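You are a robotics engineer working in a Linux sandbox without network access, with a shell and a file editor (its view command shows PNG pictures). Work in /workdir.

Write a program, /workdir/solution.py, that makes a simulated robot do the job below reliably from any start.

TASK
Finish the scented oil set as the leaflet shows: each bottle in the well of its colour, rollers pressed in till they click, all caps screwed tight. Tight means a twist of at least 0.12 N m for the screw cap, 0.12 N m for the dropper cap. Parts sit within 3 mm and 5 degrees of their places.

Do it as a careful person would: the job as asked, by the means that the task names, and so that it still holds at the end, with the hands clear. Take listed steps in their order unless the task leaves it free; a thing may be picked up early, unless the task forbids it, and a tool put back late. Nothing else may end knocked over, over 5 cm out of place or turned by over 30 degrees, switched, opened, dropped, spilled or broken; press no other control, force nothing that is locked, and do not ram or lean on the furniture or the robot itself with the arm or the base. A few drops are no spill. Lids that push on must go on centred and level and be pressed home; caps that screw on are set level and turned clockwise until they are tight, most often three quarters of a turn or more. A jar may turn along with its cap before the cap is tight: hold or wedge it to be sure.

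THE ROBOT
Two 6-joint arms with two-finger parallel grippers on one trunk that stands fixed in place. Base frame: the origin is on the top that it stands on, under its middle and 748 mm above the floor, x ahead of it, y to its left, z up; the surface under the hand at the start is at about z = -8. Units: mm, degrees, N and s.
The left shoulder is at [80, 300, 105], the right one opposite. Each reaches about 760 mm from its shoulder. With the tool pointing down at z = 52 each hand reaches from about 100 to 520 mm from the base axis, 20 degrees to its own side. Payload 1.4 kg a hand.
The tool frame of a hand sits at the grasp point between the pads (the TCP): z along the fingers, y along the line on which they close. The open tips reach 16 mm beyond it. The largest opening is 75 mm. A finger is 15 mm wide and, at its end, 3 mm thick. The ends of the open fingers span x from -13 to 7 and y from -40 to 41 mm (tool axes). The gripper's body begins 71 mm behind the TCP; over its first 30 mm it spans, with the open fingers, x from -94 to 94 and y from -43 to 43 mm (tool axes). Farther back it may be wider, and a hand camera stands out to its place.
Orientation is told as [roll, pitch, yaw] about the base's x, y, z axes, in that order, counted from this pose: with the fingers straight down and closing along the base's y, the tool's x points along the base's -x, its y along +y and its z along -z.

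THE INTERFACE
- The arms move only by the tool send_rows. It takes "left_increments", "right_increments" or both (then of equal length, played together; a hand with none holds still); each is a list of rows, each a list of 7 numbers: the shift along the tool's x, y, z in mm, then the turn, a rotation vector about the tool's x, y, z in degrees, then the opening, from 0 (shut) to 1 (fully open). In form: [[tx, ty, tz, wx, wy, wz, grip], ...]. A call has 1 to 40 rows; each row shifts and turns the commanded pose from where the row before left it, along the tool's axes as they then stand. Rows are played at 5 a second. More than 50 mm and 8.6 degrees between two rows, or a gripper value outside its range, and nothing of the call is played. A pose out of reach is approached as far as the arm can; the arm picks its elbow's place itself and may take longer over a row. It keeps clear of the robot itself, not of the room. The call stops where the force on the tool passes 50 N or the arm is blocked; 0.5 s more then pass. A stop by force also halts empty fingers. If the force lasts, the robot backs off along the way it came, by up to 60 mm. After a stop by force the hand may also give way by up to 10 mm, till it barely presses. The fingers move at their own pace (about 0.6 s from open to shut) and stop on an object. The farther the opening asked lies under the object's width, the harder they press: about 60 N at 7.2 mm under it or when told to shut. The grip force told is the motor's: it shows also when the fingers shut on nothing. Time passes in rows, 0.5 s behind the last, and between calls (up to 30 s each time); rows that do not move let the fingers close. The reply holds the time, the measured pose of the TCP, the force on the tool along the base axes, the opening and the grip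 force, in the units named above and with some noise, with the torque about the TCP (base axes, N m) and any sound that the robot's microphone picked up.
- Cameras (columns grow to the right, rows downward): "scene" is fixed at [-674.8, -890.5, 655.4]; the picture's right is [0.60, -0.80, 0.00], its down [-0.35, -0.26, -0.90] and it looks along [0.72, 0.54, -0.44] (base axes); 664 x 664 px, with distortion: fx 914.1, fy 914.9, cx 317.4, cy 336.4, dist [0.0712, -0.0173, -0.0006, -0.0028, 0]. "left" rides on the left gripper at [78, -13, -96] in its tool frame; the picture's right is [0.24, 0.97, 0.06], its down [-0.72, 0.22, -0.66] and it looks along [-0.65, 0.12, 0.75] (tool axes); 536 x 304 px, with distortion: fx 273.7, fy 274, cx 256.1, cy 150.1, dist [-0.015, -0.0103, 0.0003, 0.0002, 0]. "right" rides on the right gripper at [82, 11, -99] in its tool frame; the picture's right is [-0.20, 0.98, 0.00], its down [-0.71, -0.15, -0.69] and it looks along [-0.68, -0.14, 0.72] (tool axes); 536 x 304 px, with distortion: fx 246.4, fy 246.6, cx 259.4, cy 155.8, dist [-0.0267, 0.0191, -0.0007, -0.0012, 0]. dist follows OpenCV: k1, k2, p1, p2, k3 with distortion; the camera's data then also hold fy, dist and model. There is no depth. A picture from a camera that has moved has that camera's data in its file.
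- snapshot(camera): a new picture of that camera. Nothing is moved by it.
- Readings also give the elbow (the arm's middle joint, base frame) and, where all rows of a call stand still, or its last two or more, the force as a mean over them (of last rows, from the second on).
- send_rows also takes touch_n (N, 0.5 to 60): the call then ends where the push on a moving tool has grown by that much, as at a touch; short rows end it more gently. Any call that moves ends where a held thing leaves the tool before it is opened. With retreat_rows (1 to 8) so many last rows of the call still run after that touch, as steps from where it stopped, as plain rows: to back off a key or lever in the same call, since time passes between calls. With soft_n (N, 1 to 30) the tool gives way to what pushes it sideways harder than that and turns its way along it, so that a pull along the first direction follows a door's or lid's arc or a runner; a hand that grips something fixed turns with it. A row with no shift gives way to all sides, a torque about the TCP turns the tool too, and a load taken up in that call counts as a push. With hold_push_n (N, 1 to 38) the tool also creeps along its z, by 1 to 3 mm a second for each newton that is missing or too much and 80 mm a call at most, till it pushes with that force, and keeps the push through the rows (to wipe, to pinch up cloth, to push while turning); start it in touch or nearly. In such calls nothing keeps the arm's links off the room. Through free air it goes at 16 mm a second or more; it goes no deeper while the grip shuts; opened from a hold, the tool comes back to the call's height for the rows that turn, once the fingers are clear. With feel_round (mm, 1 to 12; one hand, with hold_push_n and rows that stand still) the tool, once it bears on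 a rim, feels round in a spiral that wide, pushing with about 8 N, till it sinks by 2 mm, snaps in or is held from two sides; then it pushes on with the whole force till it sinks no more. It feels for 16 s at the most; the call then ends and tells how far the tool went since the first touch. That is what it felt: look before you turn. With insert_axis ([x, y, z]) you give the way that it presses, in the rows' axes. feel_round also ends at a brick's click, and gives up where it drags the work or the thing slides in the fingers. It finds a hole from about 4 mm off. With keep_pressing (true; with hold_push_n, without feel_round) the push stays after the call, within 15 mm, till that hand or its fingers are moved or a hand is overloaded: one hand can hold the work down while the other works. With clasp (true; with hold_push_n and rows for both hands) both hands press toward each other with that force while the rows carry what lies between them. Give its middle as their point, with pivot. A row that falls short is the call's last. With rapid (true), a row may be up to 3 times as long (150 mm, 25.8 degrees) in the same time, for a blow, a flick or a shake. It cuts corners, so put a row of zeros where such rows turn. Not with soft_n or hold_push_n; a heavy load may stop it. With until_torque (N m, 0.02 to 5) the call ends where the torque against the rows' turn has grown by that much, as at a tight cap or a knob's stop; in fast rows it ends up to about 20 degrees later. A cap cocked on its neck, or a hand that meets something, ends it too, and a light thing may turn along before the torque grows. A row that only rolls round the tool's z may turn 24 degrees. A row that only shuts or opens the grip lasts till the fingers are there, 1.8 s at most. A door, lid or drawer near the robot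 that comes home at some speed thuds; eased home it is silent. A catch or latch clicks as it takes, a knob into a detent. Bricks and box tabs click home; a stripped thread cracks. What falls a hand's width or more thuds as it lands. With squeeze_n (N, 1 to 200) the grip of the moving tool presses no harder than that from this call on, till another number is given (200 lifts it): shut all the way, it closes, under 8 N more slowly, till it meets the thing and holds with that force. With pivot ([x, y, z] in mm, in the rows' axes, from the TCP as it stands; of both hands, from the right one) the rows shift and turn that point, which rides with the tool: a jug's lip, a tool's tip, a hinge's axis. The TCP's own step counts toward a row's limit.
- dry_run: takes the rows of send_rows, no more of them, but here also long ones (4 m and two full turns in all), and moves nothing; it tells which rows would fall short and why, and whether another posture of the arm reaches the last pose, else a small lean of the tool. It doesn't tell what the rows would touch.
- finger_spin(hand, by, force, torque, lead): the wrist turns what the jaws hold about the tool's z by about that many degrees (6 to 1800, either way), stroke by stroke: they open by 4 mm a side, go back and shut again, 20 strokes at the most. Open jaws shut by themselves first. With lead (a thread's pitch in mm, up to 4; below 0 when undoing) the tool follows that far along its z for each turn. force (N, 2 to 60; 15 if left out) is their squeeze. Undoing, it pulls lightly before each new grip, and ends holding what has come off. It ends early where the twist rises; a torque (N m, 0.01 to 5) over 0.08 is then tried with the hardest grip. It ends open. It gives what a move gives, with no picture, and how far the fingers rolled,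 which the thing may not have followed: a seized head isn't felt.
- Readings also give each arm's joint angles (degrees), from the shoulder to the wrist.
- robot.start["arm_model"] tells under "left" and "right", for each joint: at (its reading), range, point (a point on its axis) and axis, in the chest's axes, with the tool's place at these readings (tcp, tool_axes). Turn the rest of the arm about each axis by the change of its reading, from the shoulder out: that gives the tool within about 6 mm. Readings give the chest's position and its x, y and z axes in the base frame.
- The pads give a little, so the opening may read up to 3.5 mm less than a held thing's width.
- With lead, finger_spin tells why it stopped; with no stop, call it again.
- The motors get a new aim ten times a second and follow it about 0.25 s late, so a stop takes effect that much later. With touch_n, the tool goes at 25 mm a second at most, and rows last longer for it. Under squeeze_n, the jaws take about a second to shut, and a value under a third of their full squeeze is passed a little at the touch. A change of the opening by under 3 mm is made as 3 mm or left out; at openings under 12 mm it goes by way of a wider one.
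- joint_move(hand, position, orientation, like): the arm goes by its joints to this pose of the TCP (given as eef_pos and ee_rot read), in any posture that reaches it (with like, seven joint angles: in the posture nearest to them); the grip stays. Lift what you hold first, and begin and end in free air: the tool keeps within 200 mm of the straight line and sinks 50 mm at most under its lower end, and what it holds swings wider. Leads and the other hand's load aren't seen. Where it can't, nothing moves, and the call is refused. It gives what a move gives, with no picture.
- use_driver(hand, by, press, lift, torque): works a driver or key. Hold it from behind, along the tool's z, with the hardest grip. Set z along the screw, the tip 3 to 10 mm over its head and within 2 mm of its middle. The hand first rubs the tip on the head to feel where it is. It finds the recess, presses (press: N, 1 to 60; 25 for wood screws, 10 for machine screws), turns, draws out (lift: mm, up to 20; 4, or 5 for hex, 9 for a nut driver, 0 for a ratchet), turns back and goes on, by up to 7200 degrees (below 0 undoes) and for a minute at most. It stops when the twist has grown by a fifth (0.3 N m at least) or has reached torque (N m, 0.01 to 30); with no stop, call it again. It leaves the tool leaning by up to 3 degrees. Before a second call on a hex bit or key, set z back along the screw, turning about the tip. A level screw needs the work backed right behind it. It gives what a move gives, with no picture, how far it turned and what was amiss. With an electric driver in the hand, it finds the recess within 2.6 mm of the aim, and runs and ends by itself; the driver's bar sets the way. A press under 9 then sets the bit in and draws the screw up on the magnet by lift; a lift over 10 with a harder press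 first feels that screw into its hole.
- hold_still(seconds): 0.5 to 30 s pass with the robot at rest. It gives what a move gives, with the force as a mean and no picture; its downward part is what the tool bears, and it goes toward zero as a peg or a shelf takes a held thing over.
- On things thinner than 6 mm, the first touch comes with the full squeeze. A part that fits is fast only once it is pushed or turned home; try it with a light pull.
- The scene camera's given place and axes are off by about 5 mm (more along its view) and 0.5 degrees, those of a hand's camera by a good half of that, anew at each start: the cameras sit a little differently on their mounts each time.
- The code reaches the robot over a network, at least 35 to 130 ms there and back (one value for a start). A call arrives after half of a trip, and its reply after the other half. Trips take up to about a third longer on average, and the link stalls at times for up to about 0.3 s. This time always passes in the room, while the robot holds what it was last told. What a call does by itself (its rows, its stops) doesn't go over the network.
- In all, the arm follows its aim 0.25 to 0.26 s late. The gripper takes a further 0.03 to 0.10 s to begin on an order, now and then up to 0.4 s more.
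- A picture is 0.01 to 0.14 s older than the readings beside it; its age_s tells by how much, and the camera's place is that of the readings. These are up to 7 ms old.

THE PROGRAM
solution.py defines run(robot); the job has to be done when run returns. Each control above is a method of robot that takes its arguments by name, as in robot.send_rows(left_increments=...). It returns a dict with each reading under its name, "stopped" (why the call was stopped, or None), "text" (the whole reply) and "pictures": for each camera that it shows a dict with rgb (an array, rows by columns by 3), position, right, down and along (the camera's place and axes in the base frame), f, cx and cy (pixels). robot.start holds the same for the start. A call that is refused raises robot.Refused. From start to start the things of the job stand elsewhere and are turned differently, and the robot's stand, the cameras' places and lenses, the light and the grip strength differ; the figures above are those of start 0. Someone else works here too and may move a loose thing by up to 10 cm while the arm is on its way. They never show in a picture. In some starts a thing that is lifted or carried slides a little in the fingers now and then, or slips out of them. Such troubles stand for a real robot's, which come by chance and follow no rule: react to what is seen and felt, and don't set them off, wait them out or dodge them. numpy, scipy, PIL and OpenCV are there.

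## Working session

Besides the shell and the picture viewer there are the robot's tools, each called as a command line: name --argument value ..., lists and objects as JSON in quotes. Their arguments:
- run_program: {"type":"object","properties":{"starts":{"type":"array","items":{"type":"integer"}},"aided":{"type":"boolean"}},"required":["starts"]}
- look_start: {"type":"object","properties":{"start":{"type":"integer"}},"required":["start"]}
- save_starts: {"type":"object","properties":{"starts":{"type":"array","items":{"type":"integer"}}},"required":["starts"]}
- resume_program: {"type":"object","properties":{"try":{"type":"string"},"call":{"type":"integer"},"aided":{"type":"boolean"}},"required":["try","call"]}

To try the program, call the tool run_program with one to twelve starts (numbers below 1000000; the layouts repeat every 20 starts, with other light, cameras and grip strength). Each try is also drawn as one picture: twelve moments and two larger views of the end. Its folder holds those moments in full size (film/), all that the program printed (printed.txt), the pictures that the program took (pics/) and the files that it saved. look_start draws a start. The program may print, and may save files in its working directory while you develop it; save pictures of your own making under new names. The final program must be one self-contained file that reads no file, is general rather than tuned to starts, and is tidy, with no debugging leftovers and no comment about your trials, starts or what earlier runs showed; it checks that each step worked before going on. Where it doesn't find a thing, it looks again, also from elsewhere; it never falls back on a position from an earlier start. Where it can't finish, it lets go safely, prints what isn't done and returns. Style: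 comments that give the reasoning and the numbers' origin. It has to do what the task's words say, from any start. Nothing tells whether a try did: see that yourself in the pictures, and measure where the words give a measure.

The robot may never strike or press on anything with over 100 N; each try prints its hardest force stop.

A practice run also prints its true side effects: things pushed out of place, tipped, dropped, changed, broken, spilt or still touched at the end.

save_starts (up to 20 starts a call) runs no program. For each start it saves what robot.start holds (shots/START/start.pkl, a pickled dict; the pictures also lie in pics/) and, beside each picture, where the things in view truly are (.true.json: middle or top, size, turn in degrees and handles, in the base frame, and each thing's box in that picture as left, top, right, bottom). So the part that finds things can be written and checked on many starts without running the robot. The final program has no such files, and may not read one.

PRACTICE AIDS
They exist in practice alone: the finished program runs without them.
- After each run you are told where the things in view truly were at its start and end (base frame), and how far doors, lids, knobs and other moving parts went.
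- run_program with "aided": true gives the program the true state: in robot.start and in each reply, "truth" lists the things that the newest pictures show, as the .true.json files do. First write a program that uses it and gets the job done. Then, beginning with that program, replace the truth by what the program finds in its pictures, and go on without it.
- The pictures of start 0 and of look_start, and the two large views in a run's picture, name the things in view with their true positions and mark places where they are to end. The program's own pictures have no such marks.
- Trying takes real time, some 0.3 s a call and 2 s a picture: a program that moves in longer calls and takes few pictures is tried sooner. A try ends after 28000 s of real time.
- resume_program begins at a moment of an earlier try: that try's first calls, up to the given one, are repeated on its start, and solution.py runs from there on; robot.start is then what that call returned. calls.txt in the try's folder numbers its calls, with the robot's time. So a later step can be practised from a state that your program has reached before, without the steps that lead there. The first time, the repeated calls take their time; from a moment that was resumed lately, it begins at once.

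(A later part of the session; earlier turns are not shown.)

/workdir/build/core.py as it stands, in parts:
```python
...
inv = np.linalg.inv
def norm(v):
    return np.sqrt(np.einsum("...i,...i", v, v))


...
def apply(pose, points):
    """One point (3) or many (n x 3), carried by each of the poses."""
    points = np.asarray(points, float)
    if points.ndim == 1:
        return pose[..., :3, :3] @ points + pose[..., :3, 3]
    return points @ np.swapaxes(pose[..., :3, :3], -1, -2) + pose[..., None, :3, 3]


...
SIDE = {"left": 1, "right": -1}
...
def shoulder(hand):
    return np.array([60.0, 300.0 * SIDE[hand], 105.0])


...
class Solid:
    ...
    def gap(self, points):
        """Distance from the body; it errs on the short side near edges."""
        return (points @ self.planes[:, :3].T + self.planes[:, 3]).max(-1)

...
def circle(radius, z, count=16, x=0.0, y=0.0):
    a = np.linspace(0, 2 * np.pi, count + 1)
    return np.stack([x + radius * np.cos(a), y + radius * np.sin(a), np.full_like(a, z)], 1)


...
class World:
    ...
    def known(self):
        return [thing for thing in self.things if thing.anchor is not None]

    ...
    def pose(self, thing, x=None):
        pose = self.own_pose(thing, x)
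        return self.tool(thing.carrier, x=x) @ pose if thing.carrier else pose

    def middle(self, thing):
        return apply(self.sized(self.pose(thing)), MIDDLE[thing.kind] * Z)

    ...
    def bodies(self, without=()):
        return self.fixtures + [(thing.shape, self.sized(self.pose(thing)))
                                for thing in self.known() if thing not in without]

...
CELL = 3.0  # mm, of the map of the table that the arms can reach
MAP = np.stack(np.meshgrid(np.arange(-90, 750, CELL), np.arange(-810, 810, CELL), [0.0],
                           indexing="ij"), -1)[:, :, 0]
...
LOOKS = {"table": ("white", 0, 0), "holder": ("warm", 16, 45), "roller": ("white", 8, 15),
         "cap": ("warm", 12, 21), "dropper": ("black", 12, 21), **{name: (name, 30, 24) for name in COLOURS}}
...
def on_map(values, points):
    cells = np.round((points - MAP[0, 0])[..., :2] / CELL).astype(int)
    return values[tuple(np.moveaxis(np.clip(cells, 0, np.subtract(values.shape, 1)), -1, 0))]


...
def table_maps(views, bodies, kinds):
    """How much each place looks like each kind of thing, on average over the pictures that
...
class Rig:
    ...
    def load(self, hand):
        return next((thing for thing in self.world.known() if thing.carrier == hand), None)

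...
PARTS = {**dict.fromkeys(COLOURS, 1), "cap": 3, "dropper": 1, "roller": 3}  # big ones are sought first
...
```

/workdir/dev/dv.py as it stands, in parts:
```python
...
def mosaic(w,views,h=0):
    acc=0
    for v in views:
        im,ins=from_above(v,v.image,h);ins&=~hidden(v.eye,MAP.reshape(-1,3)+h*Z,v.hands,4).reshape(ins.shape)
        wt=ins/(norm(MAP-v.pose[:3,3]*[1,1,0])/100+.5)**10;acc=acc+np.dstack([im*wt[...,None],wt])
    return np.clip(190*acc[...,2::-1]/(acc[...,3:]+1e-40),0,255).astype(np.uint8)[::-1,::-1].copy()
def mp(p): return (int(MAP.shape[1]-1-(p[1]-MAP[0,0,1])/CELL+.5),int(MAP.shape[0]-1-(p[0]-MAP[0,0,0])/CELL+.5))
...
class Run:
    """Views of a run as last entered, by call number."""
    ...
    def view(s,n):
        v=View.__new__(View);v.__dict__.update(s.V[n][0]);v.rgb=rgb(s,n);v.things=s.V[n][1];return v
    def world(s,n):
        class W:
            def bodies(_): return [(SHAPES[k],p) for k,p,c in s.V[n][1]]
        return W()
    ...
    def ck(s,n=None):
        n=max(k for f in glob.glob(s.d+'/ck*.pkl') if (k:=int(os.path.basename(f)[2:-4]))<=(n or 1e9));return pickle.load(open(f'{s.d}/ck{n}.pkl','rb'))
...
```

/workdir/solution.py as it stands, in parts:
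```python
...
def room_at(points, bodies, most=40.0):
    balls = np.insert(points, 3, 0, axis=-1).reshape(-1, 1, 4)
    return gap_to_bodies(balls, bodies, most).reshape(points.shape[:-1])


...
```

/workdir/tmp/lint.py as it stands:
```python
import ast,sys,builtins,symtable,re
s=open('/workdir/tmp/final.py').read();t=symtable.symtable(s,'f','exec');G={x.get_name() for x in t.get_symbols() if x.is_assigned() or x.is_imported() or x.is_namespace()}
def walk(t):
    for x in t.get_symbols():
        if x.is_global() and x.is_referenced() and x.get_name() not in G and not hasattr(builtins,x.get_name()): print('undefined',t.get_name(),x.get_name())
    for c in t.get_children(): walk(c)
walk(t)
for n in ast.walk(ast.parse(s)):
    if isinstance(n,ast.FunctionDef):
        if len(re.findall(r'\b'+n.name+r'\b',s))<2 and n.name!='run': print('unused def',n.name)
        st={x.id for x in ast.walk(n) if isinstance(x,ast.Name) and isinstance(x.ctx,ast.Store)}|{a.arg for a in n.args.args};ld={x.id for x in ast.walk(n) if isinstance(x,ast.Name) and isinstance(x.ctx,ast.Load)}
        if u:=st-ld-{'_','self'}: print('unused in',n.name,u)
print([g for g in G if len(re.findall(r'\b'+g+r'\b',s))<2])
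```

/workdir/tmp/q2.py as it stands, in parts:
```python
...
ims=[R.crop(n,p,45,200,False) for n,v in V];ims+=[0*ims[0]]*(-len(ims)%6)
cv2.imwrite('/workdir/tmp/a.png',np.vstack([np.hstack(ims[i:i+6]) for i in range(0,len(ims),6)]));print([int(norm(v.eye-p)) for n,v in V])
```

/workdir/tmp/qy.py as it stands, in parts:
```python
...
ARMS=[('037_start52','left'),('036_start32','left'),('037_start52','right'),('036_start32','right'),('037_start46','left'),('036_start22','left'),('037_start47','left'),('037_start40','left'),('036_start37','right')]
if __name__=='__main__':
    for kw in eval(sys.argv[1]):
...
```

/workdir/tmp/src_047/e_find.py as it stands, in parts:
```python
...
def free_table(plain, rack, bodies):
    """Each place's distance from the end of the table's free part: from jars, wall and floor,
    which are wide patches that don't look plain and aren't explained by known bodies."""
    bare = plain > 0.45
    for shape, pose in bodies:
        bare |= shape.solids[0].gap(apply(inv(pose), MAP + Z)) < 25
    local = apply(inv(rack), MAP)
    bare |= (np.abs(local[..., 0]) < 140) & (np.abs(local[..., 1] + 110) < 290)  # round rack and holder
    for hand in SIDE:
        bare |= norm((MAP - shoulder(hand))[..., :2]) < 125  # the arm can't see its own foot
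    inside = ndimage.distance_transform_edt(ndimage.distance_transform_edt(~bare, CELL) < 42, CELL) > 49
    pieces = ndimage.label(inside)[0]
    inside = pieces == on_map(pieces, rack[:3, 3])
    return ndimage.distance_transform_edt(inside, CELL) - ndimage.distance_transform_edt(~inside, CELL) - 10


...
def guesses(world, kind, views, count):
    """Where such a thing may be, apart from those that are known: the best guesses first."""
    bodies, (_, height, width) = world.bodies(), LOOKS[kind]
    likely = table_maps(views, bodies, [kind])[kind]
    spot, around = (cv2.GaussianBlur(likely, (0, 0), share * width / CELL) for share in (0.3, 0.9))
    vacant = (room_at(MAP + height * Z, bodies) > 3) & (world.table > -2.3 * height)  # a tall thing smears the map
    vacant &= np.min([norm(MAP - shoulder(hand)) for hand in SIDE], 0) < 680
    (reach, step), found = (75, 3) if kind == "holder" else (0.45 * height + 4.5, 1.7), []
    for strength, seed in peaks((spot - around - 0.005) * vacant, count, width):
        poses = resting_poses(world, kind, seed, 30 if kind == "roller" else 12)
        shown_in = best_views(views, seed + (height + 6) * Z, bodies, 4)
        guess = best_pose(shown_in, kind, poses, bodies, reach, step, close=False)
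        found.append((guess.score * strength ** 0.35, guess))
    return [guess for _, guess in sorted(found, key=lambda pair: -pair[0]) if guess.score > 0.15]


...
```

```bash
cd /workdir && cat > tmp/jars2.py <<'E'
import sys;sys.path[:0]=['/workdir/build','/workdir/dev']
from go import *
import re
L=pickle.load(open('/workdir/tmp/others.pkl','rb'))
ds=sorted((d for r in('033','034','035','036','037','038','039','044','047') for d in glob.glob(f'/workdir/runs/{r}_start*')),key=lambda d:int(d.split('start')[-1])%20)
for d in ds:
    n=int(d.split('start')[-1])%20
    cks=sorted(glob.glob(d+'/ck*.pkl'),key=lambda f:int(re.findall(r'ck(\d+)',f)[0]))
    if not cks or n not in L: continue
    try: job=pickle.load(open(cks[0],'rb'))
    except Exception as e: print(d,e);continue
    w=job.world;o={}
    for k,v in L[n].items():
        if 'jar' not in k: continue
        c=np.array(v[0][1]);r=v[0][2][0]/2
        if min(norm(c-shoulder(h)) for h in SIDE)>720: continue
        o[k[:4]]=int(on_map(w.table,c+circle(r,0,24)).max())
    print(n,d[-12:],o)
E
python3 tmp/jars2.py 2>&1 | cut -c1-200
```

```text
0 /037_start40 {'camo': -25, 'mint': -19, 'lave': -26}
1 /033_start21 {'mint': -26, 'camo': -22, 'lave': -26}
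1 /035_start21 {'mint': -26, 'camo': -22, 'lave': -26}
1 /037_start41 {'mint': -26, 'camo': -31, 'lave': -26}
1 /038_start61 {'mint': -25, 'camo': -23, 'lave': -25}
1 044_start221 {'mint': -25, 'camo': -26, 'lave': -28}
1 047_start241 {'mint': -28, 'camo': -25, 'lave': -23}
2 /036_start22 {'lave': -14, 'mint': -16, 'rose': -22}
2 /039_start62 {'lave': -28, 'mint': -28, 'rose': -28}
2 044_start222 {'lave': -28, 'mint': -28, 'rose': -26}
2 047_start242 {'lave': -25, 'mint': -25, 'rose': -26}
3 /037_start43 {'mint': -31, 'lave': -28, 'camo': -31}
3 /038_start63 {'mint': -26, 'lave': 30, 'camo': -25}
4 /038_start64 {'mint': -25, 'camo': -26, 'lave': -26}
4 /039_start64 {'mint': -25, 'camo': -25, 'lave': -26}
4 044_start224 {'mint': -26, 'camo': -25, 'lave': -27}
5 /033_start25 {'camo': -19, 'mint': -13, 'lave': 32}
5 /039_start65 {'camo': -26, 'mint': -25, 'lave': 2}
5 044_start225 {'camo': -22, 'mint': -23, 'lave': 39}
5 047_start245 {'camo': -26, 'mint': -25, 'lave': -25}
6 /034_start26 {'camo': -3, 'mint': -13, 'lave': -31}
6 /036_start26 {'camo': -1, 'mint': -7, 'lave': -28}
6 /037_start46 {'camo': -1, 'mint': -7, 'lave': -26}
6 044_start226 {'camo': -26, 'mint': -28, 'lave': -30}
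6 047_start246 {'camo': -26, 'mint': -25, 'lave': -29}
6 047_start286 {'camo': -26, 'mint': -28, 'lave': -31}
6 047_start266 {'camo': -28, 'mint': -28, 'lave': -30}
7 /033_start27 {'lave': 44, 'mint': -20, 'camo': -18}
7 /037_start47 {'lave': -22, 'mint': -22, 'camo': -27}
7 /038_start67 {'lave': -26, 'mint': -28, 'camo': -26}
8 /039_start68 {'camo': -25, 'mint': -25, 'lave': -25}
8 044_start228 {'camo': -26, 'mint': -27, 'lave': -26}
9 /033_start29 {'mint': -22, 'lave': -25}
9 /037_start49 {'mint': -25, 'lave': -25}
9 044_start229 {'mint': -26, 'lave': -27}
10 /038_start70 {'lave': 18, 'mint': -25, 'camo': -28}
11 /039_start71 {'lave': -25, 'camo': -22}
11 044_start231 {'lave': -23, 'camo': -25}
11 047_start251 {'lave': -25, 'camo': -26}
12 /034_start32 {'lave': -25, 'mint': -4, 'rose': 12}
12 /035_start32 {'lave': -25, 'mint': -4, 'rose': 10}
12 /036_start32 {'lave': -25, 'mint': -1, 'rose': 10}
12 /037_start52 {'lave': -34, 'mint': -4, 'rose': 12}
12 /038_start72 {'lave': 14, 'mint': 20, 'rose': 17}
12 /039_start72 {'lave': -26, 'mint': -26, 'rose': -26}
12 044_start232 {'lave': -31, 'mint': -31, 'rose': -28}
12 047_start252 {'lave': -28, 'mint': -28, 'rose': -26}
12 047_start272 {'lave': -28, 'mint': -25, 'rose': -28}
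13 /033_start33 {'lave': -23, 'mint': -14, 'camo': -14}
13 /039_start73 {'lave': 42, 'mint': -25, 'camo': -27}
13 044_start233 {'lave': 0, 'mint': -25, 'camo': -25}
14 /033_start34 {'mint': -23, 'lave': -25, 'camo': -16}
14 /039_start74 {'mint': -22, 'lave': -22, 'camo': -23}
14 047_start254 {'mint': -25, 'lave': 0, 'camo': -28}
15 /035_start35 {'mint': -14, 'camo': -14, 'lave': 2}
15 /038_start75 {'mint': -27, 'camo': -25, 'lave': -31}
17 /035_start37 {'mint': -7, 'lave': 47}
17 /036_start37 {'mint': -7, 'lave': 47}
17 044_start237 {'mint': -26, 'lave': -23}
18 /035_start38 {'mint': -22, 'lave': -18, 'rose': -22}
18 /037_start58 {'mint': -25, 'lave': -22, 'rose': -22}
18 /038_start78 {'mint': -28, 'lave': -28, 'rose': -31}
18 044_start238 {'mint': -26, 'lave': 44, 'rose': -26}
18 047_start258 {'mint': -30, 'lave': -25, 'rose': -22}
19 /035_start39 {'camo': -16, 'mint': -16}
19 047_start259 {'camo': -25, 'mint': -26}
```

```bash
cd /workdir && sed -n 70,140p dev/dv.py; grep -n "class View" -A95 src/d_world.py
```

```text
    for v in views:
        im,ins=from_above(v,v.image,h);ins&=~hidden(v.eye,MAP.reshape(-1,3)+h*Z,v.hands,4).reshape(ins.shape)
        wt=ins/(norm(MAP-v.pose[:3,3]*[1,1,0])/100+.5)**10;acc=acc+np.dstack([im*wt[...,None],wt])
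    return np.clip(190*acc[...,2::-1]/(acc[...,3:]+1e-40),0,255).astype(np.uint8)[::-1,::-1].copy()
def mp(p): return (int(MAP.shape[1]-1-(p[1]-MAP[0,0,1])/CELL+.5),int(MAP.shape[0]-1-(p[0]-MAP[0,0,0])/CELL+.5))
def crop(v,p,half=30,out=240,w=None,bodies=None):
    u=v.project(np.array(p,float))[0];s=out/(2*half*v.focal[0]/apply(inv(v.pose),p)[2])
    M=np.array([[-s,0,out/2+s*u[0]],[0,-s,out/2+s*u[1]]]);im=cv2.warpAffine(v.rgb[:,:,::-1],M,(out,out),flags=cv2.INTER_CUBIC)
    if w is not None:
        allb=w.bodies()+v.hands
        for b in (allb if bodies is None else bodies):
            if len(b[0].creases)+len(b[0].flanks)==0: continue
            e,sh=visible_edges(v,b[0],b[1],[o for o in allb if not(o[0] is b[0] and norm(o[1][:3,3]-b[1][:3,3])<12)])
            for q in v.project(apply(b[1],e[sh,:3]))[0]: cv2.circle(im,np.round(M@[*q,1]).astype(int).tolist(),0,(0,255,0),1)
    return im
def _shape(k): return SHAPES[k]
def _red(s):
    k=[k for k,v in SHAPES.items() if v is s]
    return (_shape,(k[0],)) if k else (object.__new__,(Shape,),s.__dict__)
Shape.__reduce__=_red
class Run:
    """Views of a run as last entered, by call number."""
    def __init__(s,d):
        s.d=d if '/' in d else '/workdir/runs/'+d;s.R=records(s.d);s.V={}
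        with open(s.d+'/views.pkl','rb') as f:
            while True:
                try: n,v,t=pickle.load(f);s.V[n]=(v,t)
                except (EOFError,pickle.UnpicklingError): break
        s.log=[l.rstrip() for l in open(s.d+'/log.txt')]
    def view(s,n):
        v=View.__new__(View);v.__dict__.update(s.V[n][0]);v.rgb=rgb(s,n);v.things=s.V[n][1];return v
    def world(s,n):
        class W:
            def bodies(_): return [(SHAPES[k],p) for k,p,c in s.V[n][1]]
        return W()
    def crop(s,n,p=None,half=40,out=300,over=True):
        v=s.view(n)
        if p is None: p=v.hands[2 if v.hand=='left' else 5][1][:3]@[0,0,25,1]
        if isinstance(p,str): p=v.hands[2 if p=='left' else 5][1][:3]@[0,0,20,1]
        im=crop(v,p,half,out,s.world(n) if over else None);cv2.putText(im,str(n),(3,14),0,.45,(0,255,255));return im
    def full(s,n,sc=1):
        im=cv2.resize(rgb(s,n)[::-1,::-1,::-1],None,fx=sc,fy=sc,interpolation=cv2.INTER_AREA);cv2.putText(im,str(n),(3,14),0,.45,(0,255,255));return im
    def ck(s,n=None):
        n=max(k for f in glob.glob(s.d+'/ck*.pkl') if (k:=int(os.path.basename(f)[2:-4]))<=(n or 1e9));return pickle.load(open(f'{s.d}/ck{n}.pkl','rb'))
def stream(p):
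    out=[]
    with open(p,'rb') as f:
        while True:
            try: out.append(pickle.load(f))
            except (EOFError,pickle.UnpicklingError): return out
def aims(R,hand,cmd=None):
    """(n, aims of all rows, q after, reply, request) for each call that moves the hand."""
    out=[]
    for n,r in enumerate(R):
        if not n or isinstance(r[2],str): continue
        if r[0]=='joint_move' and r[1]['hand']==hand: cmd=read_tool({hand+'_eef_pos':r[1]['position'],hand+'_ee_rot':r[1]['orientation']},hand)
        if hand+'_increments' in r[1]:
            A=[]
            for row in r[1][hand+'_increments']: cmd=cmd@nudge(row[:6]);A.append(joints_for(hand,cmd))
            out.append((n,np.array(A),joints_for(hand,read_tool(r[2],hand)),r[2],r[1]))
    return out
28:class View:
29-    """One picture of a hand camera, with the readings of both arms at that moment."""
30-
31-    def __init__(self, hand, picture, postures):
32-        self.hand, self.postures, self.rgb = hand, postures, picture["rgb"]
33-        self.focal = np.array([picture["f"], picture.get("fy", picture["f"])])
34-        self.centre = np.array([picture["cx"], picture["cy"]])
35-        self.distortion = picture.get("dist", np.zeros(5))
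36-        self.size = np.array(self.rgb.shape[1::-1])
37-        self.pose = None  # the camera's place, set by World
38-        self.hands = []  # the grippers as they stood, for what they hide
39-
40-    @property
41-    def eye(self):
42-        return self.pose[:3, 3]
43-
44-    @kept_awhile
45-    def image(self):
46-        """Colours as shares of the table's, which takes out the light and the camera's cast.
47-        The table is the brighter part of what is smooth and nearly grey."""
48-        image = cv2.GaussianBlur(self.rgb.astype(np.float32), (0, 0), 0.7)
49-        small = image[::4, ::4].reshape(-1, 3)
50-        small = small[small.min(1) > 0.55 * small.max(1)]
51-        level = small.mean(1)
52-        return image / np.median(small[level >= 0.7 * np.percentile(level, 90)], 0)
53-
54-    @kept_awhile
55-    def slopes(self):
56-        return [cv2.Sobel(self.image, -1, *order, scale=1 / 8) for order in ((1, 0), (0, 1))]
57-
58-    @property
59-    def busy(self):
60-        return cv2.magnitude(*(cv2.cvtColor(slope, cv2.COLOR_RGB2GRAY) for slope in self.slopes))
61-
62-    @functools.cached_property
63-    def edge_maps(self):
64-        """For eight directions across an edge, how much each pixel looks like one (0 to 255)."""
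65-        maps = []
66-        for angle in np.arange(8) * np.pi / 8:
67-            strength = edge_strength(*self.slopes, np.cos(angle), np.sin(angle))
68-            crest = strength / (cv2.dilate(strength, np.ones((3, 3))) + 1e-6)
69-            maps.append(255 * crest ** 2 * strength ** 2 / (strength ** 2 + 0.025 ** 2))
70-        return np.array(maps, np.uint8)
71-
72-    @functools.cached_property
73-    def tints(self):
74-        return cv2.cvtColor(cv2.convertScaleAbs(self.image, alpha=160), cv2.COLOR_RGB2HSV_FULL)
75-
76-    def colour(self, name):
77-        """How well each pixel fits a colour (0 to 255)."""
78-        hue, leeway, saturation, brightness = TINTS[name]
79-        levels = np.arange(256)
80-        fits = np.dstack([ramp(np.abs((levels * 360 / 256 - hue + 180) % 360 - 180), leeway + 15, leeway),
81-                          ramp(levels / 255, *saturation), 255 * ramp(levels / 160, *brightness)])
82-        return functools.reduce(np.multiply, cv2.split(cv2.LUT(self.tints, fits.astype(np.float32))))
83-
84-    def project(self, points):
85-        """Pixel places of points, and whether they are inside the picture."""
86-        local = apply(inv(self.pose), points)
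87-        x, y = np.moveaxis(local[..., :2] / np.maximum(local[..., 2:], 1), -1, 0)
88-        k1, k2, p1, p2, k3 = self.distortion
89-        r2 = np.minimum(x * x + y * y, 3)  # the lens model folds back outside the picture
90-        bulge = 1 + r2 * (k1 + r2 * (k2 + r2 * k3))
91-        uv = np.stack([x * bulge + 2 * p1 * x * y + p2 * (r2 + 2 * x * x),
92-                       y * bulge + 2 * p2 * x * y + p1 * (r2 + 2 * y * y)], -1)
93-        uv = uv * self.focal + self.centre
94-        return uv, (local[..., 2] > 20) & (r2 < 3) & np.all((uv > 3) & (uv < self.size - 4), -1)
95-
96-    def shows(self, points, bodies=(), margin=1.5):
97-        return self.project(points)[1] & ~hidden(self.eye, points, [*bodies, *self.hands], margin)
98-
99-    def rays(self, uv):
100-        """Unit vectors from the camera through pixel places."""
101-        flat = cv2.undistortPoints(((uv - self.centre) / self.focal)[:, None], np.eye(3), np.array(self.distortion))
102-        return unit(np.insert(flat[:, 0], 2, 1, axis=1)) @ self.pose[:3, :3].T
103-
104-    def across(self, points, directions):
105-        """Pixel places of edge points, and unit vectors across the edges."""
106-        uv = self.project(points)[0]
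107-        along = unit(self.project(points + 0.1 * directions)[0] - uv)
108-        return uv, along[:, ::-1] * [1, -1]
109-
110-    def find_edges(self, uv, across, reach):
111-        """How far across from each place the picture has an edge, and how clear it is."""
112-        steps = np.arange(-reach - 0.5, reach + 0.6, 0.5)
113-        places = uv[:, None] + steps[:, None] * across[:, None]
114-        strength = edge_strength(*(pixels_at(s, places) for s in self.slopes),
115-                                 across[:, 0, None, None], across[:, 1, None, None])
116-        before, here, after = strength[:, :-2], strength[:, 1:-1], strength[:, 2:]
117-        crest = (here > before) & (here >= after)
118-        best = (crest * np.sqrt(here) * np.exp(-(steps[1:-1] / reach) ** 2)).argmax(1)
119-        before, here, after, crest = (a[np.arange(len(uv)), best] for a in (before, here, after, crest))
120-        fine = 0.25 * (after - before) / np.maximum(2 * here - before - after, 1e-6)
121-        return steps[best + 1] + crest * fine, crest * ramp(here, 0.012, 0.04)
122-
123-
```

```bash
cd /workdir && grep -n "TINTS" -A8 src/d_world.py | head -24; cat > tmp/pm.py <<'E'
import sys;sys.path[:0]=['/workdir/build','/workdir/dev']
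from go import *
import re
L=pickle.load(open('/workdir/tmp/others.pkl','rb'))
def survey_views(d):
    R=Run(d);n=int(next(l for l in R.log if ' holder ' in l or ' labels ' in l).split()[0])
    ns=sorted(k for k in R.V if k<=n)[8:]
    job=R.ck(min(int(os.path.basename(f)[2:-4]) for f in glob.glob(R.d+'/ck*.pkl')))
    return R,[R.view(k) for k in ns],job
def show(m,table,lay,sc=255):
    im=cv2.cvtColor(np.clip(m*sc,0,255).astype(np.uint8),cv2.COLOR_GRAY2BGR) if m.ndim==2 else np.clip(m[...,::-1]*sc,0,255).astype(np.uint8)
    im[np.abs(table+10)<3.1]=(0,0,255)
    im=im[::-1,::-1].copy()
    for k,v in L.get(lay,{}).items():
        if 'jar' in k: cv2.circle(im,mp(v[0][1]),int(v[0][2][0]/2/CELL),(0,255,0),1)
    return im
if __name__=='__main__':
    ims=[]
    for d in sys.argv[1:]:
        R,V,job=survey_views(d);w=job.world
        plain=table_maps(V,[],['table'])['table']
        lay=int(d.split('start')[-1])%20
        a=show(plain,w.table,lay);b=mosaic(w,V)
        cv2.putText(a,d,(4,270),0,.5,(0,255,255));ims.append(np.hstack([a,b]))
    cv2.imwrite('/workdir/tmp/a.png',np.vstack(ims))
E
time python3 tmp/pm.py 044_start225 044_start238 047_start254 039_start73
```

```text
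6:TINTS = {"dark": (0, 180, (-1, 0), (0.65, 0.42)), "black": (0, 180, (0.5, 0.3), (0.6, 0.45)),
7-         "white": (0, 180, (0.28, 0.16), (0.45, 0.65)), "pale": (0, 180, (0.36, 0.22), (0.3, 0.48)),
8-         "warm": (35, 28, (0.2, 0.35), (0.2, 0.35)),
9-         "lavender": (272, 21, (0.12, 0.27), (0.25, 0.4)), "rose": (340, 21, (0.12, 0.27), (0.25, 0.4)),
10-         "mint": (127, 38, (0.12, 0.27), (0.25, 0.4)), "marigold": (30, 17, (0.12, 0.27), (0.25, 0.4))}
11-
12-
13-def ramp(value, zero, one):
14-    return np.clip((value - zero) / (one - zero), 0, 1)
--
78:        hue, leeway, saturation, brightness = TINTS[name]
79-        levels = np.arange(256)
80-        fits = np.dstack([ramp(np.abs((levels * 360 / 256 - hue + 180) % 360 - 180), leeway + 15, leeway),
81-                          ramp(levels / 255, *saturation), 255 * ramp(levels / 160, *brightness)])
82-        return functools.reduce(np.multiply, cv2.split(cv2.LUT(self.tints, fits.astype(np.float32))))
83-
84-    def project(self, points):
85-        """Pixel places of points, and whether they are inside the picture."""
86-        local = apply(inv(self.pose), points)
real	0m23.124s
user	0m21.654s
sys	0m1.612s
```

View /workdir/tmp/a.png

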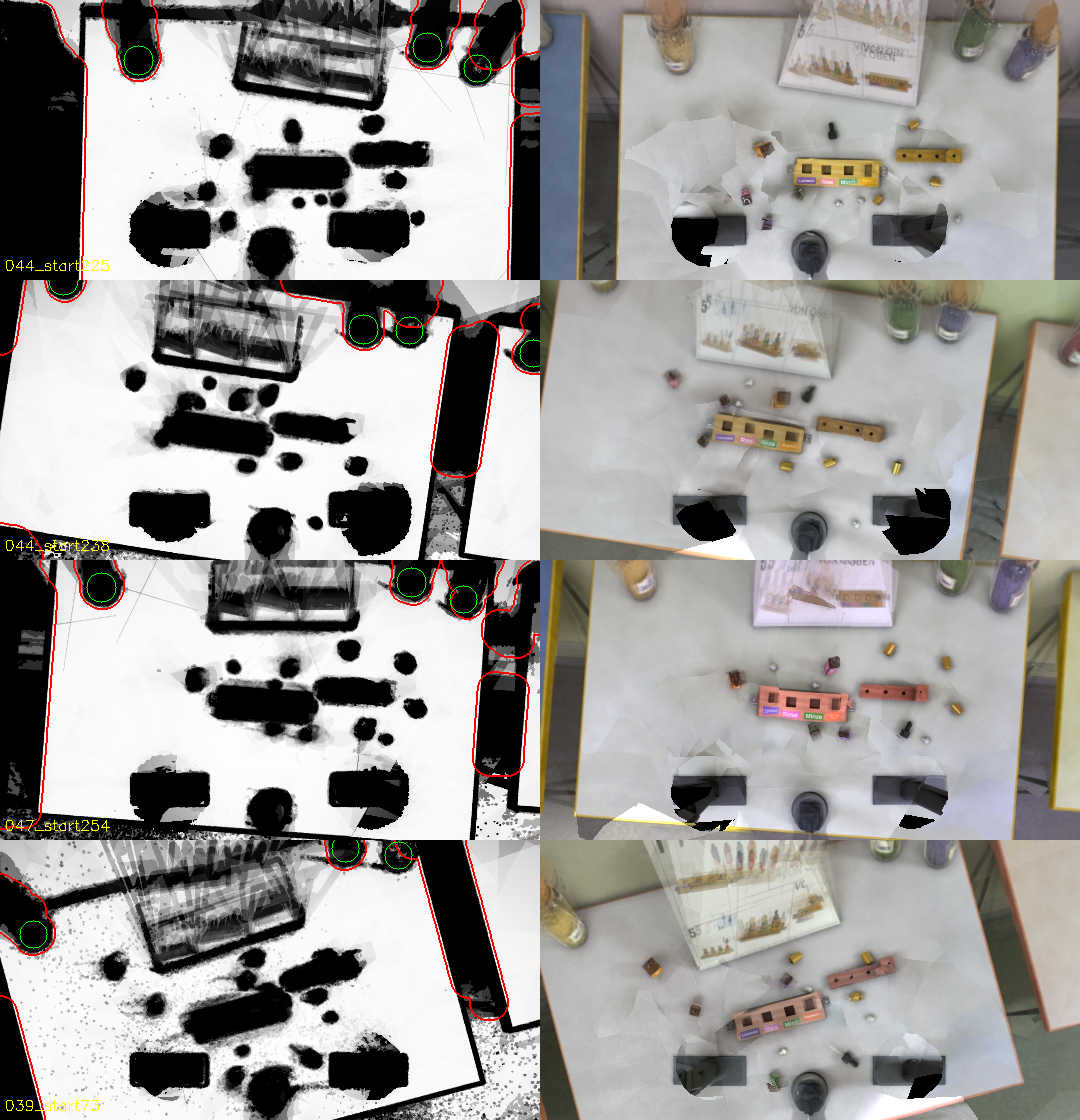

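```bash
cd /workdir && cat > tmp/pc.py <<'E'
import sys;sys.path[:0]=['/workdir/tmp']
from pm import *
ds=sorted(d for r in('033','034','035','036','037','038','039','044','047') for d in glob.glob(f'/workdir/runs/{r}_start*'))
for d in ds[int(sys.argv[1])::2]:
    try:
        R,V,job=survey_views(d);w=job.world
        plain=table_maps(V,[],['table'])['table']
    except Exception as e: print(d,repr(e)[:80]);continue
    first=w.bodies([t for t in w.known() if t.kind!='rack'])
    pickle.dump(dict(plain=plain,rack=w.pose(job.rack),first=first,second=w.bodies(),parts=[(t.kind,w.middle(t)) for t in w.known() if t.kind in PARTS]),open('/workdir/cache/plain_'+os.path.basename(d)+'.pkl','wb'))
E
(python3 tmp/pc.py 0 & python3 tmp/pc.py 1; wait) 2>&1 | tail -20; ls cache/plain_* | wc -l
```

```text
66
```

```bash
cd /workdir && cat > tmp/pt.py <<'E'
import sys;sys.path[:0]=['/workdir/tmp']
from pm import *
C={os.path.basename(f)[6:-4]:pickle.load(open(f,'rb')) for f in sorted(glob.glob('/workdir/cache/plain_*'))}
def ft(plain,rack,bodies,pre,rad=42):
    bare = pre(plain)
    for shape, pose in bodies:
        bare |= shape.solids[0].gap(apply(inv(pose), MAP + Z)) < 25
    local = apply(inv(rack), MAP)
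    bare |= (np.abs(local[..., 0]) < 140) & (np.abs(local[..., 1] + 110) < 290)
    for hand in SIDE:
        bare |= norm((MAP - shoulder(hand))[..., :2]) < 125
    inside = ndimage.distance_transform_edt(ndimage.distance_transform_edt(~bare, CELL) < rad, CELL) > rad+7
    pieces = ndimage.label(inside)[0]
    inside = pieces == on_map(pieces, rack[:3, 3])
    return ndimage.distance_transform_edt(inside, CELL) - ndimage.distance_transform_edt(~inside, CELL) - 10
def op(k): return lambda p:ndimage.binary_opening(p>0.45,np.ones((k,k)))
def big(n):
    def f(p):
        l=ndimage.label(p>0.45)[0];c=np.bincount(l.ravel());c[0]=0;return c[l]>n
    return f
V={'old':(lambda p:p>0.45,42),'med7':(lambda p:ndimage.median_filter(p,7)>0.45,42),'med11':(lambda p:ndimage.median_filter(p,11)>0.45,42),
 'med11r36':(lambda p:ndimage.median_filter(p,11)>0.45,36),'g4':(lambda p:ndimage.gaussian_filter(p,4)>0.45,42),'g4r36':(lambda p:ndimage.gaussian_filter(p,4)>0.45,36),'g4r48':(lambda p:ndimage.gaussian_filter(p,4)>0.45,48),'g4r30':(lambda p:ndimage.gaussian_filter(p,4)>0.45,30)}
if __name__=='__main__':
  for name,(pre,rad) in V.items():
    J,P1,P2=[],[],[]
    for k,c in C.items():
        lay=int(k.split('start')[-1])%20
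        t1,t2=(ft(c['plain'],c['rack'],c[b],pre,rad) for b in('first','second'))
        for j,v in L.get(lay,{}).items():
            p=np.array(v[0][1])
            if 'jar' in j and min(norm(p-shoulder(h)) for h in SIDE)<720: J.append((int(max(on_map(t,p+circle(v[0][2][0]/2,0,24)).max() for t in(t1,t2))),k[:3]+k[9:],j[:4]))
        for kind,p in c['parts']:
            P1.append((int(on_map(t1,p)+2.3*LOOKS[kind][1]),k[:3]+k[9:],kind));P2.append((int(on_map(t2,p)),k[:3]+k[9:],kind))
    print(name,'jars>-15:',sum(j[0]>-15 for j in J),'of',len(J),sorted(J)[::-1][:4]);print('    first',sorted(P1)[:4]);print('    second',sorted(P2)[:4])
E
time python3 tmp/pt.py | tr -d "'"
```

```text
old jars>-15: 38 of 187 [(47, 03637, lave), (47, 03537, lave), (44, 044238, lave), (44, 03327, lave)]
    first [(131, 03875, roller), (134, 03535, roller), (155, 03968, cap), (171, 03747, cap)]
    second [(113, 03875, roller), (116, 03535, roller), (128, 03968, cap), (143, 03747, cap)]
med7 jars>-15: 24 of 187 [(16, 03872, mint), (14, 03872, rose), (11, 03872, lave), (11, 03432, rose)]
    first [(128, 03535, roller), (131, 03875, roller), (153, 03968, cap), (167, 03870, dropper)]
    second [(110, 03535, roller), (113, 03875, roller), (126, 03968, cap), (140, 03870, dropper)]
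med11 jars>-15: 25 of 187 [(14, 03872, rose), (14, 03872, mint), (11, 03432, rose), (10, 03872, lave)]
    first [(128, 03535, roller), (131, 03875, roller), (154, 03968, cap), (169, 03870, dropper)]
    second [(110, 03535, roller), (113, 03875, roller), (126, 03968, cap), (141, 03870, dropper)]
med11r36 jars>-15: 22 of 187 [(14, 03872, rose), (14, 03872, mint), (11, 03432, rose), (8, 03872, lave)]
    first [(24, 03333, marigold), (24, 03973, marigold), (24, 044233, marigold), (26, 044229, marigold)]
    second [(110, 03535, roller), (110, 03875, roller), (126, 03968, cap), (139, 044237, rose)]
g4 jars>-15: 25 of 187 [(20, 03872, rose), (14, 03872, mint), (11, 03872, lave), (8, 03632, rose)]
    first [(131, 03535, roller), (131, 03875, roller), (155, 03968, cap), (169, 03870, dropper)]
    second [(113, 03535, roller), (113, 03875, roller), (127, 03968, cap), (141, 03870, dropper)]
g4r36 jars>-15: 23 of 187 [(20, 03872, rose), (11, 03872, mint), (10, 03872, lave), (7, 03632, rose)]
    first [(22, 03539, marigold), (24, 03973, marigold), (24, 044233, marigold), (33, 03329, marigold)]
    second [(110, 03535, roller), (113, 03875, roller), (126, 03968, cap), (140, 03870, dropper)]
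g4r48 jars>-15: 26 of 187 [(65, 03535, lave), (20, 03872, rose), (14, 03872, mint), (11, 03872, lave)]
    first [(131, 03535, roller), (131, 03875, roller), (155, 03968, cap), (170, 03747, cap)]
    second [(113, 03535, roller), (113, 03875, roller), (127, 03968, cap), (142, 03747, cap)]
g4r30 jars>-15: 25 of 187 [(20, 03872, rose), (12, 03872, mint), (11, 03872, lave), (8, 03632, rose)]
    first [(-19, 044232, cap), (-16, 03334, cap), (-13, 047254, cap), (-12, 044237, dropper)]
    second [(110, 03535, roller), (113, 03875, roller), (127, 03968, cap), (140, 044237, rose)]
real	5m25.646s
user	5m11.960s
sys	0m11.739s
```

```bash
cd /workdir && cat > tmp/pt2.py <<'E'
import sys;sys.path[:0]=['/workdir/tmp']
from pt import *
for name in('old','med7','med11','g4'):
    pre,rad=V[name];J=[]
    for k,c in C.items():
        if k<'039': continue
        lay=int(k.split('start')[-1])%20
        t=ft(c['plain'],c['rack'],c['first'],pre,rad)
        for j,v in L.get(lay,{}).items():
            p=np.array(v[0][1])
            if 'jar' in j and min(norm(p-shoulder(h)) for h in SIDE)<720:
                b=pre(c['plain']);e=ndimage.distance_transform_edt(~b,CELL)
                J.append((int(on_map(t,p+circle(v[0][2][0]/2,0,24)).max()),k[:3]+k[9:],j[:4],int(on_map(e,p+circle(8,0,8)).max())))
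    print(name,'jars>-15:',sum(j[0]>-15 for j in J),'of',len(J),sorted(J)[::-1][:4],'\n   narrowest',sorted(j[3] for j in J)[:12])
E
python3 tmp/pt2.py | tr -d "'"
```

```text
old jars>-15: 6 of 90 [(44, 044238, lave, 22), (42, 03973, lave, 9), (39, 044225, lave, 9), (2, 03965, lave, 38)] 
   narrowest [9, 9, 22, 36, 37, 38, 46, 48, 48, 48, 48, 48]
med7 jars>-15: 0 of 90 [(-23, 044237, lave, 51), (-25, 047259, camo, 56), (-25, 047251, lave, 55), (-25, 047246, mint, 59)] 
   narrowest [48, 49, 49, 50, 50, 51, 51, 51, 51, 51, 51, 51]
med11 jars>-15: 0 of 90 [(-23, 047241, camo, 51), (-25, 047259, camo, 56), (-25, 047246, mint, 59), (-25, 047245, mint, 58)] 
   narrowest [49, 50, 51, 51, 51, 51, 51, 51, 52, 52, 52, 52]
g4 jars>-15: 0 of 90 [(-22, 047241, camo, 51), (-25, 047259, camo, 56), (-25, 047251, camo, 53), (-25, 047246, mint, 59)] 
   narrowest [49, 51, 51, 51, 51, 51, 51, 51, 52, 52, 52, 52]
```

```bash
cd /workdir && python3 - <<'E'
import re
p='src/e_find.py';s=open(p).read()
a="    bare = plain > 0.45\n"
b="    bare = ndimage.median_filter(plain, 11) > 0.45  # small spots of a jar look plain, too\n"
assert a in s;s=s.replace(a,b)
a="    vacant = (room_at(MAP + height * Z, bodies) > 3) & (world.table > -2.3 * height)  # a tall thing smears the map\n"
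b=("    # Right by the free table's end no hand has room; but a tall thing smears the map.\n"
   "    vacant = (room_at(MAP + height * Z, bodies) > 3) & (world.table > 25 - 2.3 * height)\n")
assert a in s;s=s.replace(a,b);open(p,'w').write(s)
E
grep -n "\.table" src/*.py | cut -c1-170; dev/use "" JOB; grep -n "^UNTIL\|^CK" solution.py
```

```text
src/d_world.py:172:        self.table = np.full(MAP.shape[:2], 999.0)  # each place's distance from the free part's end
src/e_find.py:316:    vacant = (room_at(MAP + height * Z, bodies) > 3) & (world.table > 25 - 2.3 * height)
src/f_rig.py:140:        unexplored = np.max([on_map(self.world.table, outer[..., :3]) + 20,
src/h_plan.py:125:    room = np.minimum(room_at(places + 10 * Z, world.bodies([thing]), 90), on_map(world.table, places) - 50)
src/k_job.py:31:        world.table = free_table(plain, world.pose(self.rack), world.bodies())
src/k_job.py:37:        world.table = free_table(plain, world.pose(self.rack), world.bodies())  # the parts explain more of it
3:CK=None
4:UNTIL='JOB'
```

run_program --starts '[500]' --aided true

```text
start 500: the program ran to its end; ended at 326 s after 190 calls; force stops 0; side effects: none; picture: runs/049_start500/film.png
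truly, at the start (base frame, mm): lavender oil bottle middle [445.0, -69.0, 25.0], turned -160.0 degrees; rose oil bottle middle [180.0, -6.0, 25.0], turned -168.0 degrees; mint oil bottle middle [222.0, 9.0, 25.0], turned -88.0 degrees; marigold oil bottle middle [388.0, 117.0, 27.0], turned -35.0 degrees; roller insert middle [193.0, -249.0, -1.0], turned 6.0 degrees; screw cap middle [123.0, -543.0, 3.0], turned 76.0 degrees; roller insert middle [416.0, -208.0, -1.0], turned -83.0 degrees; screw cap middle [310.0, -224.0, 3.0], turned -91.0 degrees; roller insert middle [221.0, -379.0, -1.0], turned -42.0 degrees; screw cap middle [203.0, -532.0, 3.0], turned -143.0 degrees; dropper cap middle [335.0, -338.0, 4.0], turned -168.0 degrees; leaflet middle [561.0, -281.0, 133.0], turned -109.0 degrees; camomile jar middle [712.0, 309.0, 67.0], turned -70.0 degrees; mint jar middle [559.0, -597.0, 67.0], turned -170.0 degrees
truly, at the end (base frame, mm): lavender oil bottle middle [445.0, -69.0, 25.0], turned -160.0 degrees; rose oil bottle middle [180.0, -6.0, 25.0], turned -168.0 degrees; mint oil bottle middle [222.0, 9.0, 25.0], turned -88.0 degrees; marigold oil bottle middle [388.0, 117.0, 27.0], turned -35.0 degrees; roller insert middle [193.0, -249.0, -1.0], turned 6.0 degrees; screw cap middle [123.0, -543.0, 3.0], turned 76.0 degrees; screw cap middle [310.0, -224.0, 3.0], turned -91.0 degrees; roller insert middle [221.0, -379.0, -1.0], turned -42.0 degrees; screw cap middle [203.0, -532.0, 3.0], turned -143.0 degrees; dropper cap middle [335.0, -338.0, 4.0], turned -168.0 degrees; leaflet middle [561.0, -281.0, 133.0], turned -109.0 degrees; mint jar middle [559.0, -597.0, 67.0], turned -170.0 degrees
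cut
{'bottle': ['lavender', 'rose', 'mint', 'marigold'], 'roller': ['lavender', 'rose', 'mint'], 'cap': ['lavender', 'rose', 'mint'], 'dropper': ['marigold']} 213
```

```bash
cd /workdir && cp tmp/solution_048.py solution.py; grep "confirm roller" runs/049_start500/log.txt | cut -c1-150; python3 tmp/pm.py 049_start500; python3 - <<'E'
import sys;sys.path[:0]=['/workdir/tmp']
from pt import *
R,Vw,job=survey_views('049_start500');w=job.world
plain=table_maps(Vw,[],['table'])['table']
for name in('old','med11'):
    t=ft(plain,w.pose(job.rack),w.bodies(),*V[name])
    print(name,{j:int(on_map(t,np.array(v[0][1])+circle(v[0][2][0]/2,0,24)).max()) for j,v in L[0].items() if 'jar' in j})
E
```

```text
174 confirm roller [ 191. -249.    8.] [0.81 0.47 0.96] 147 [ 0. -0. -1.] -173
176 confirm roller [ 191. -249.    8.] [0.72 0.33 0.97] 138 [-2. -1. -1.] -179
178 confirm roller [ 191. -249.    8.] [0.58 0.   0.  ] 0 [ 3. -2. -1.] -50
180 confirm roller [ 415. -207.    8.] [0.8  0.43 0.95] 150 [-0.  0. -1.] 97
182 confirm roller [ 415. -207.    8.] [0.66 0.29 0.97] 135 [-2.  3. -1.] 90
184 confirm roller [ 415. -207.    8.] [0.78 0.42 0.95] 163 [-1.  1. -1.] 99
186 confirm roller [ 220. -379.    8.] [0.7  0.32 0.96] 135 [-1.  0. -1.] 131
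188 confirm roller [ 220. -379.    8.] [0.72 0.39 0.95] 140 [-1.  1. -1.] 139
190 confirm roller [ 220. -379.    8.] [0.74 0.46 0.93] 141 [-0.  1. -1.] 137
old {'camomile jar': -25, 'mint jar': -13, 'lavender jar': -13}
med11 {'camomile jar': -25, 'mint jar': -13, 'lavender jar': -25}
```

View /workdir/tmp/a.png

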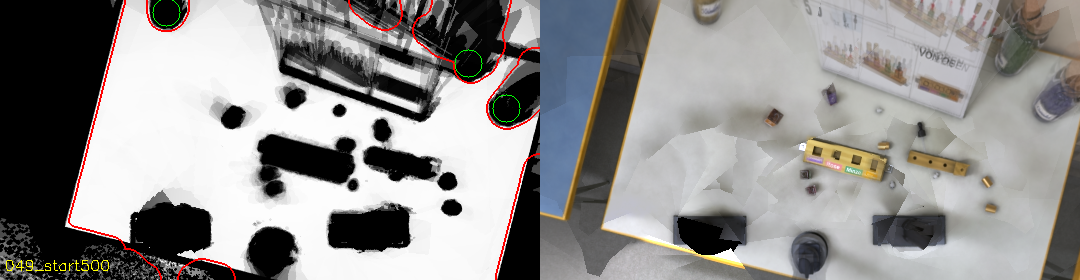

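```bash
cd /workdir && dev/final && cp solution.py tmp/solution_050.py && cp -r src tmp/src_050 && diff tmp/solution_048.py solution.py; cp solution.py tmp/final.py; python3 tmp/lint.py | tail -5; python3 -c "import ast;ast.parse(open('solution.py').read())"; grep -n -i "open(\|# DEV\|log(\"" solution.py | head
```

```text
2882 lines, longest 116
1202c1202
<     bare = plain > 0.45
---
>     bare = ndimage.median_filter(plain, 11) > 0.45  # small spots of a jar look plain, too
1375c1375,1376
<     vacant = (room_at(MAP + height * Z, bodies) > 3) & (world.table > -2.3 * height)  # a tall thing smears the map
---
>     # Right by the free table's end no hand has room; but a tall thing smears the map.
>     vacant = (room_at(MAP + height * Z, bodies) > 3) & (world.table > 25 - 2.3 * height)
unused in table_maps {'total'}
unused in match_shading {'score'}
[]
```

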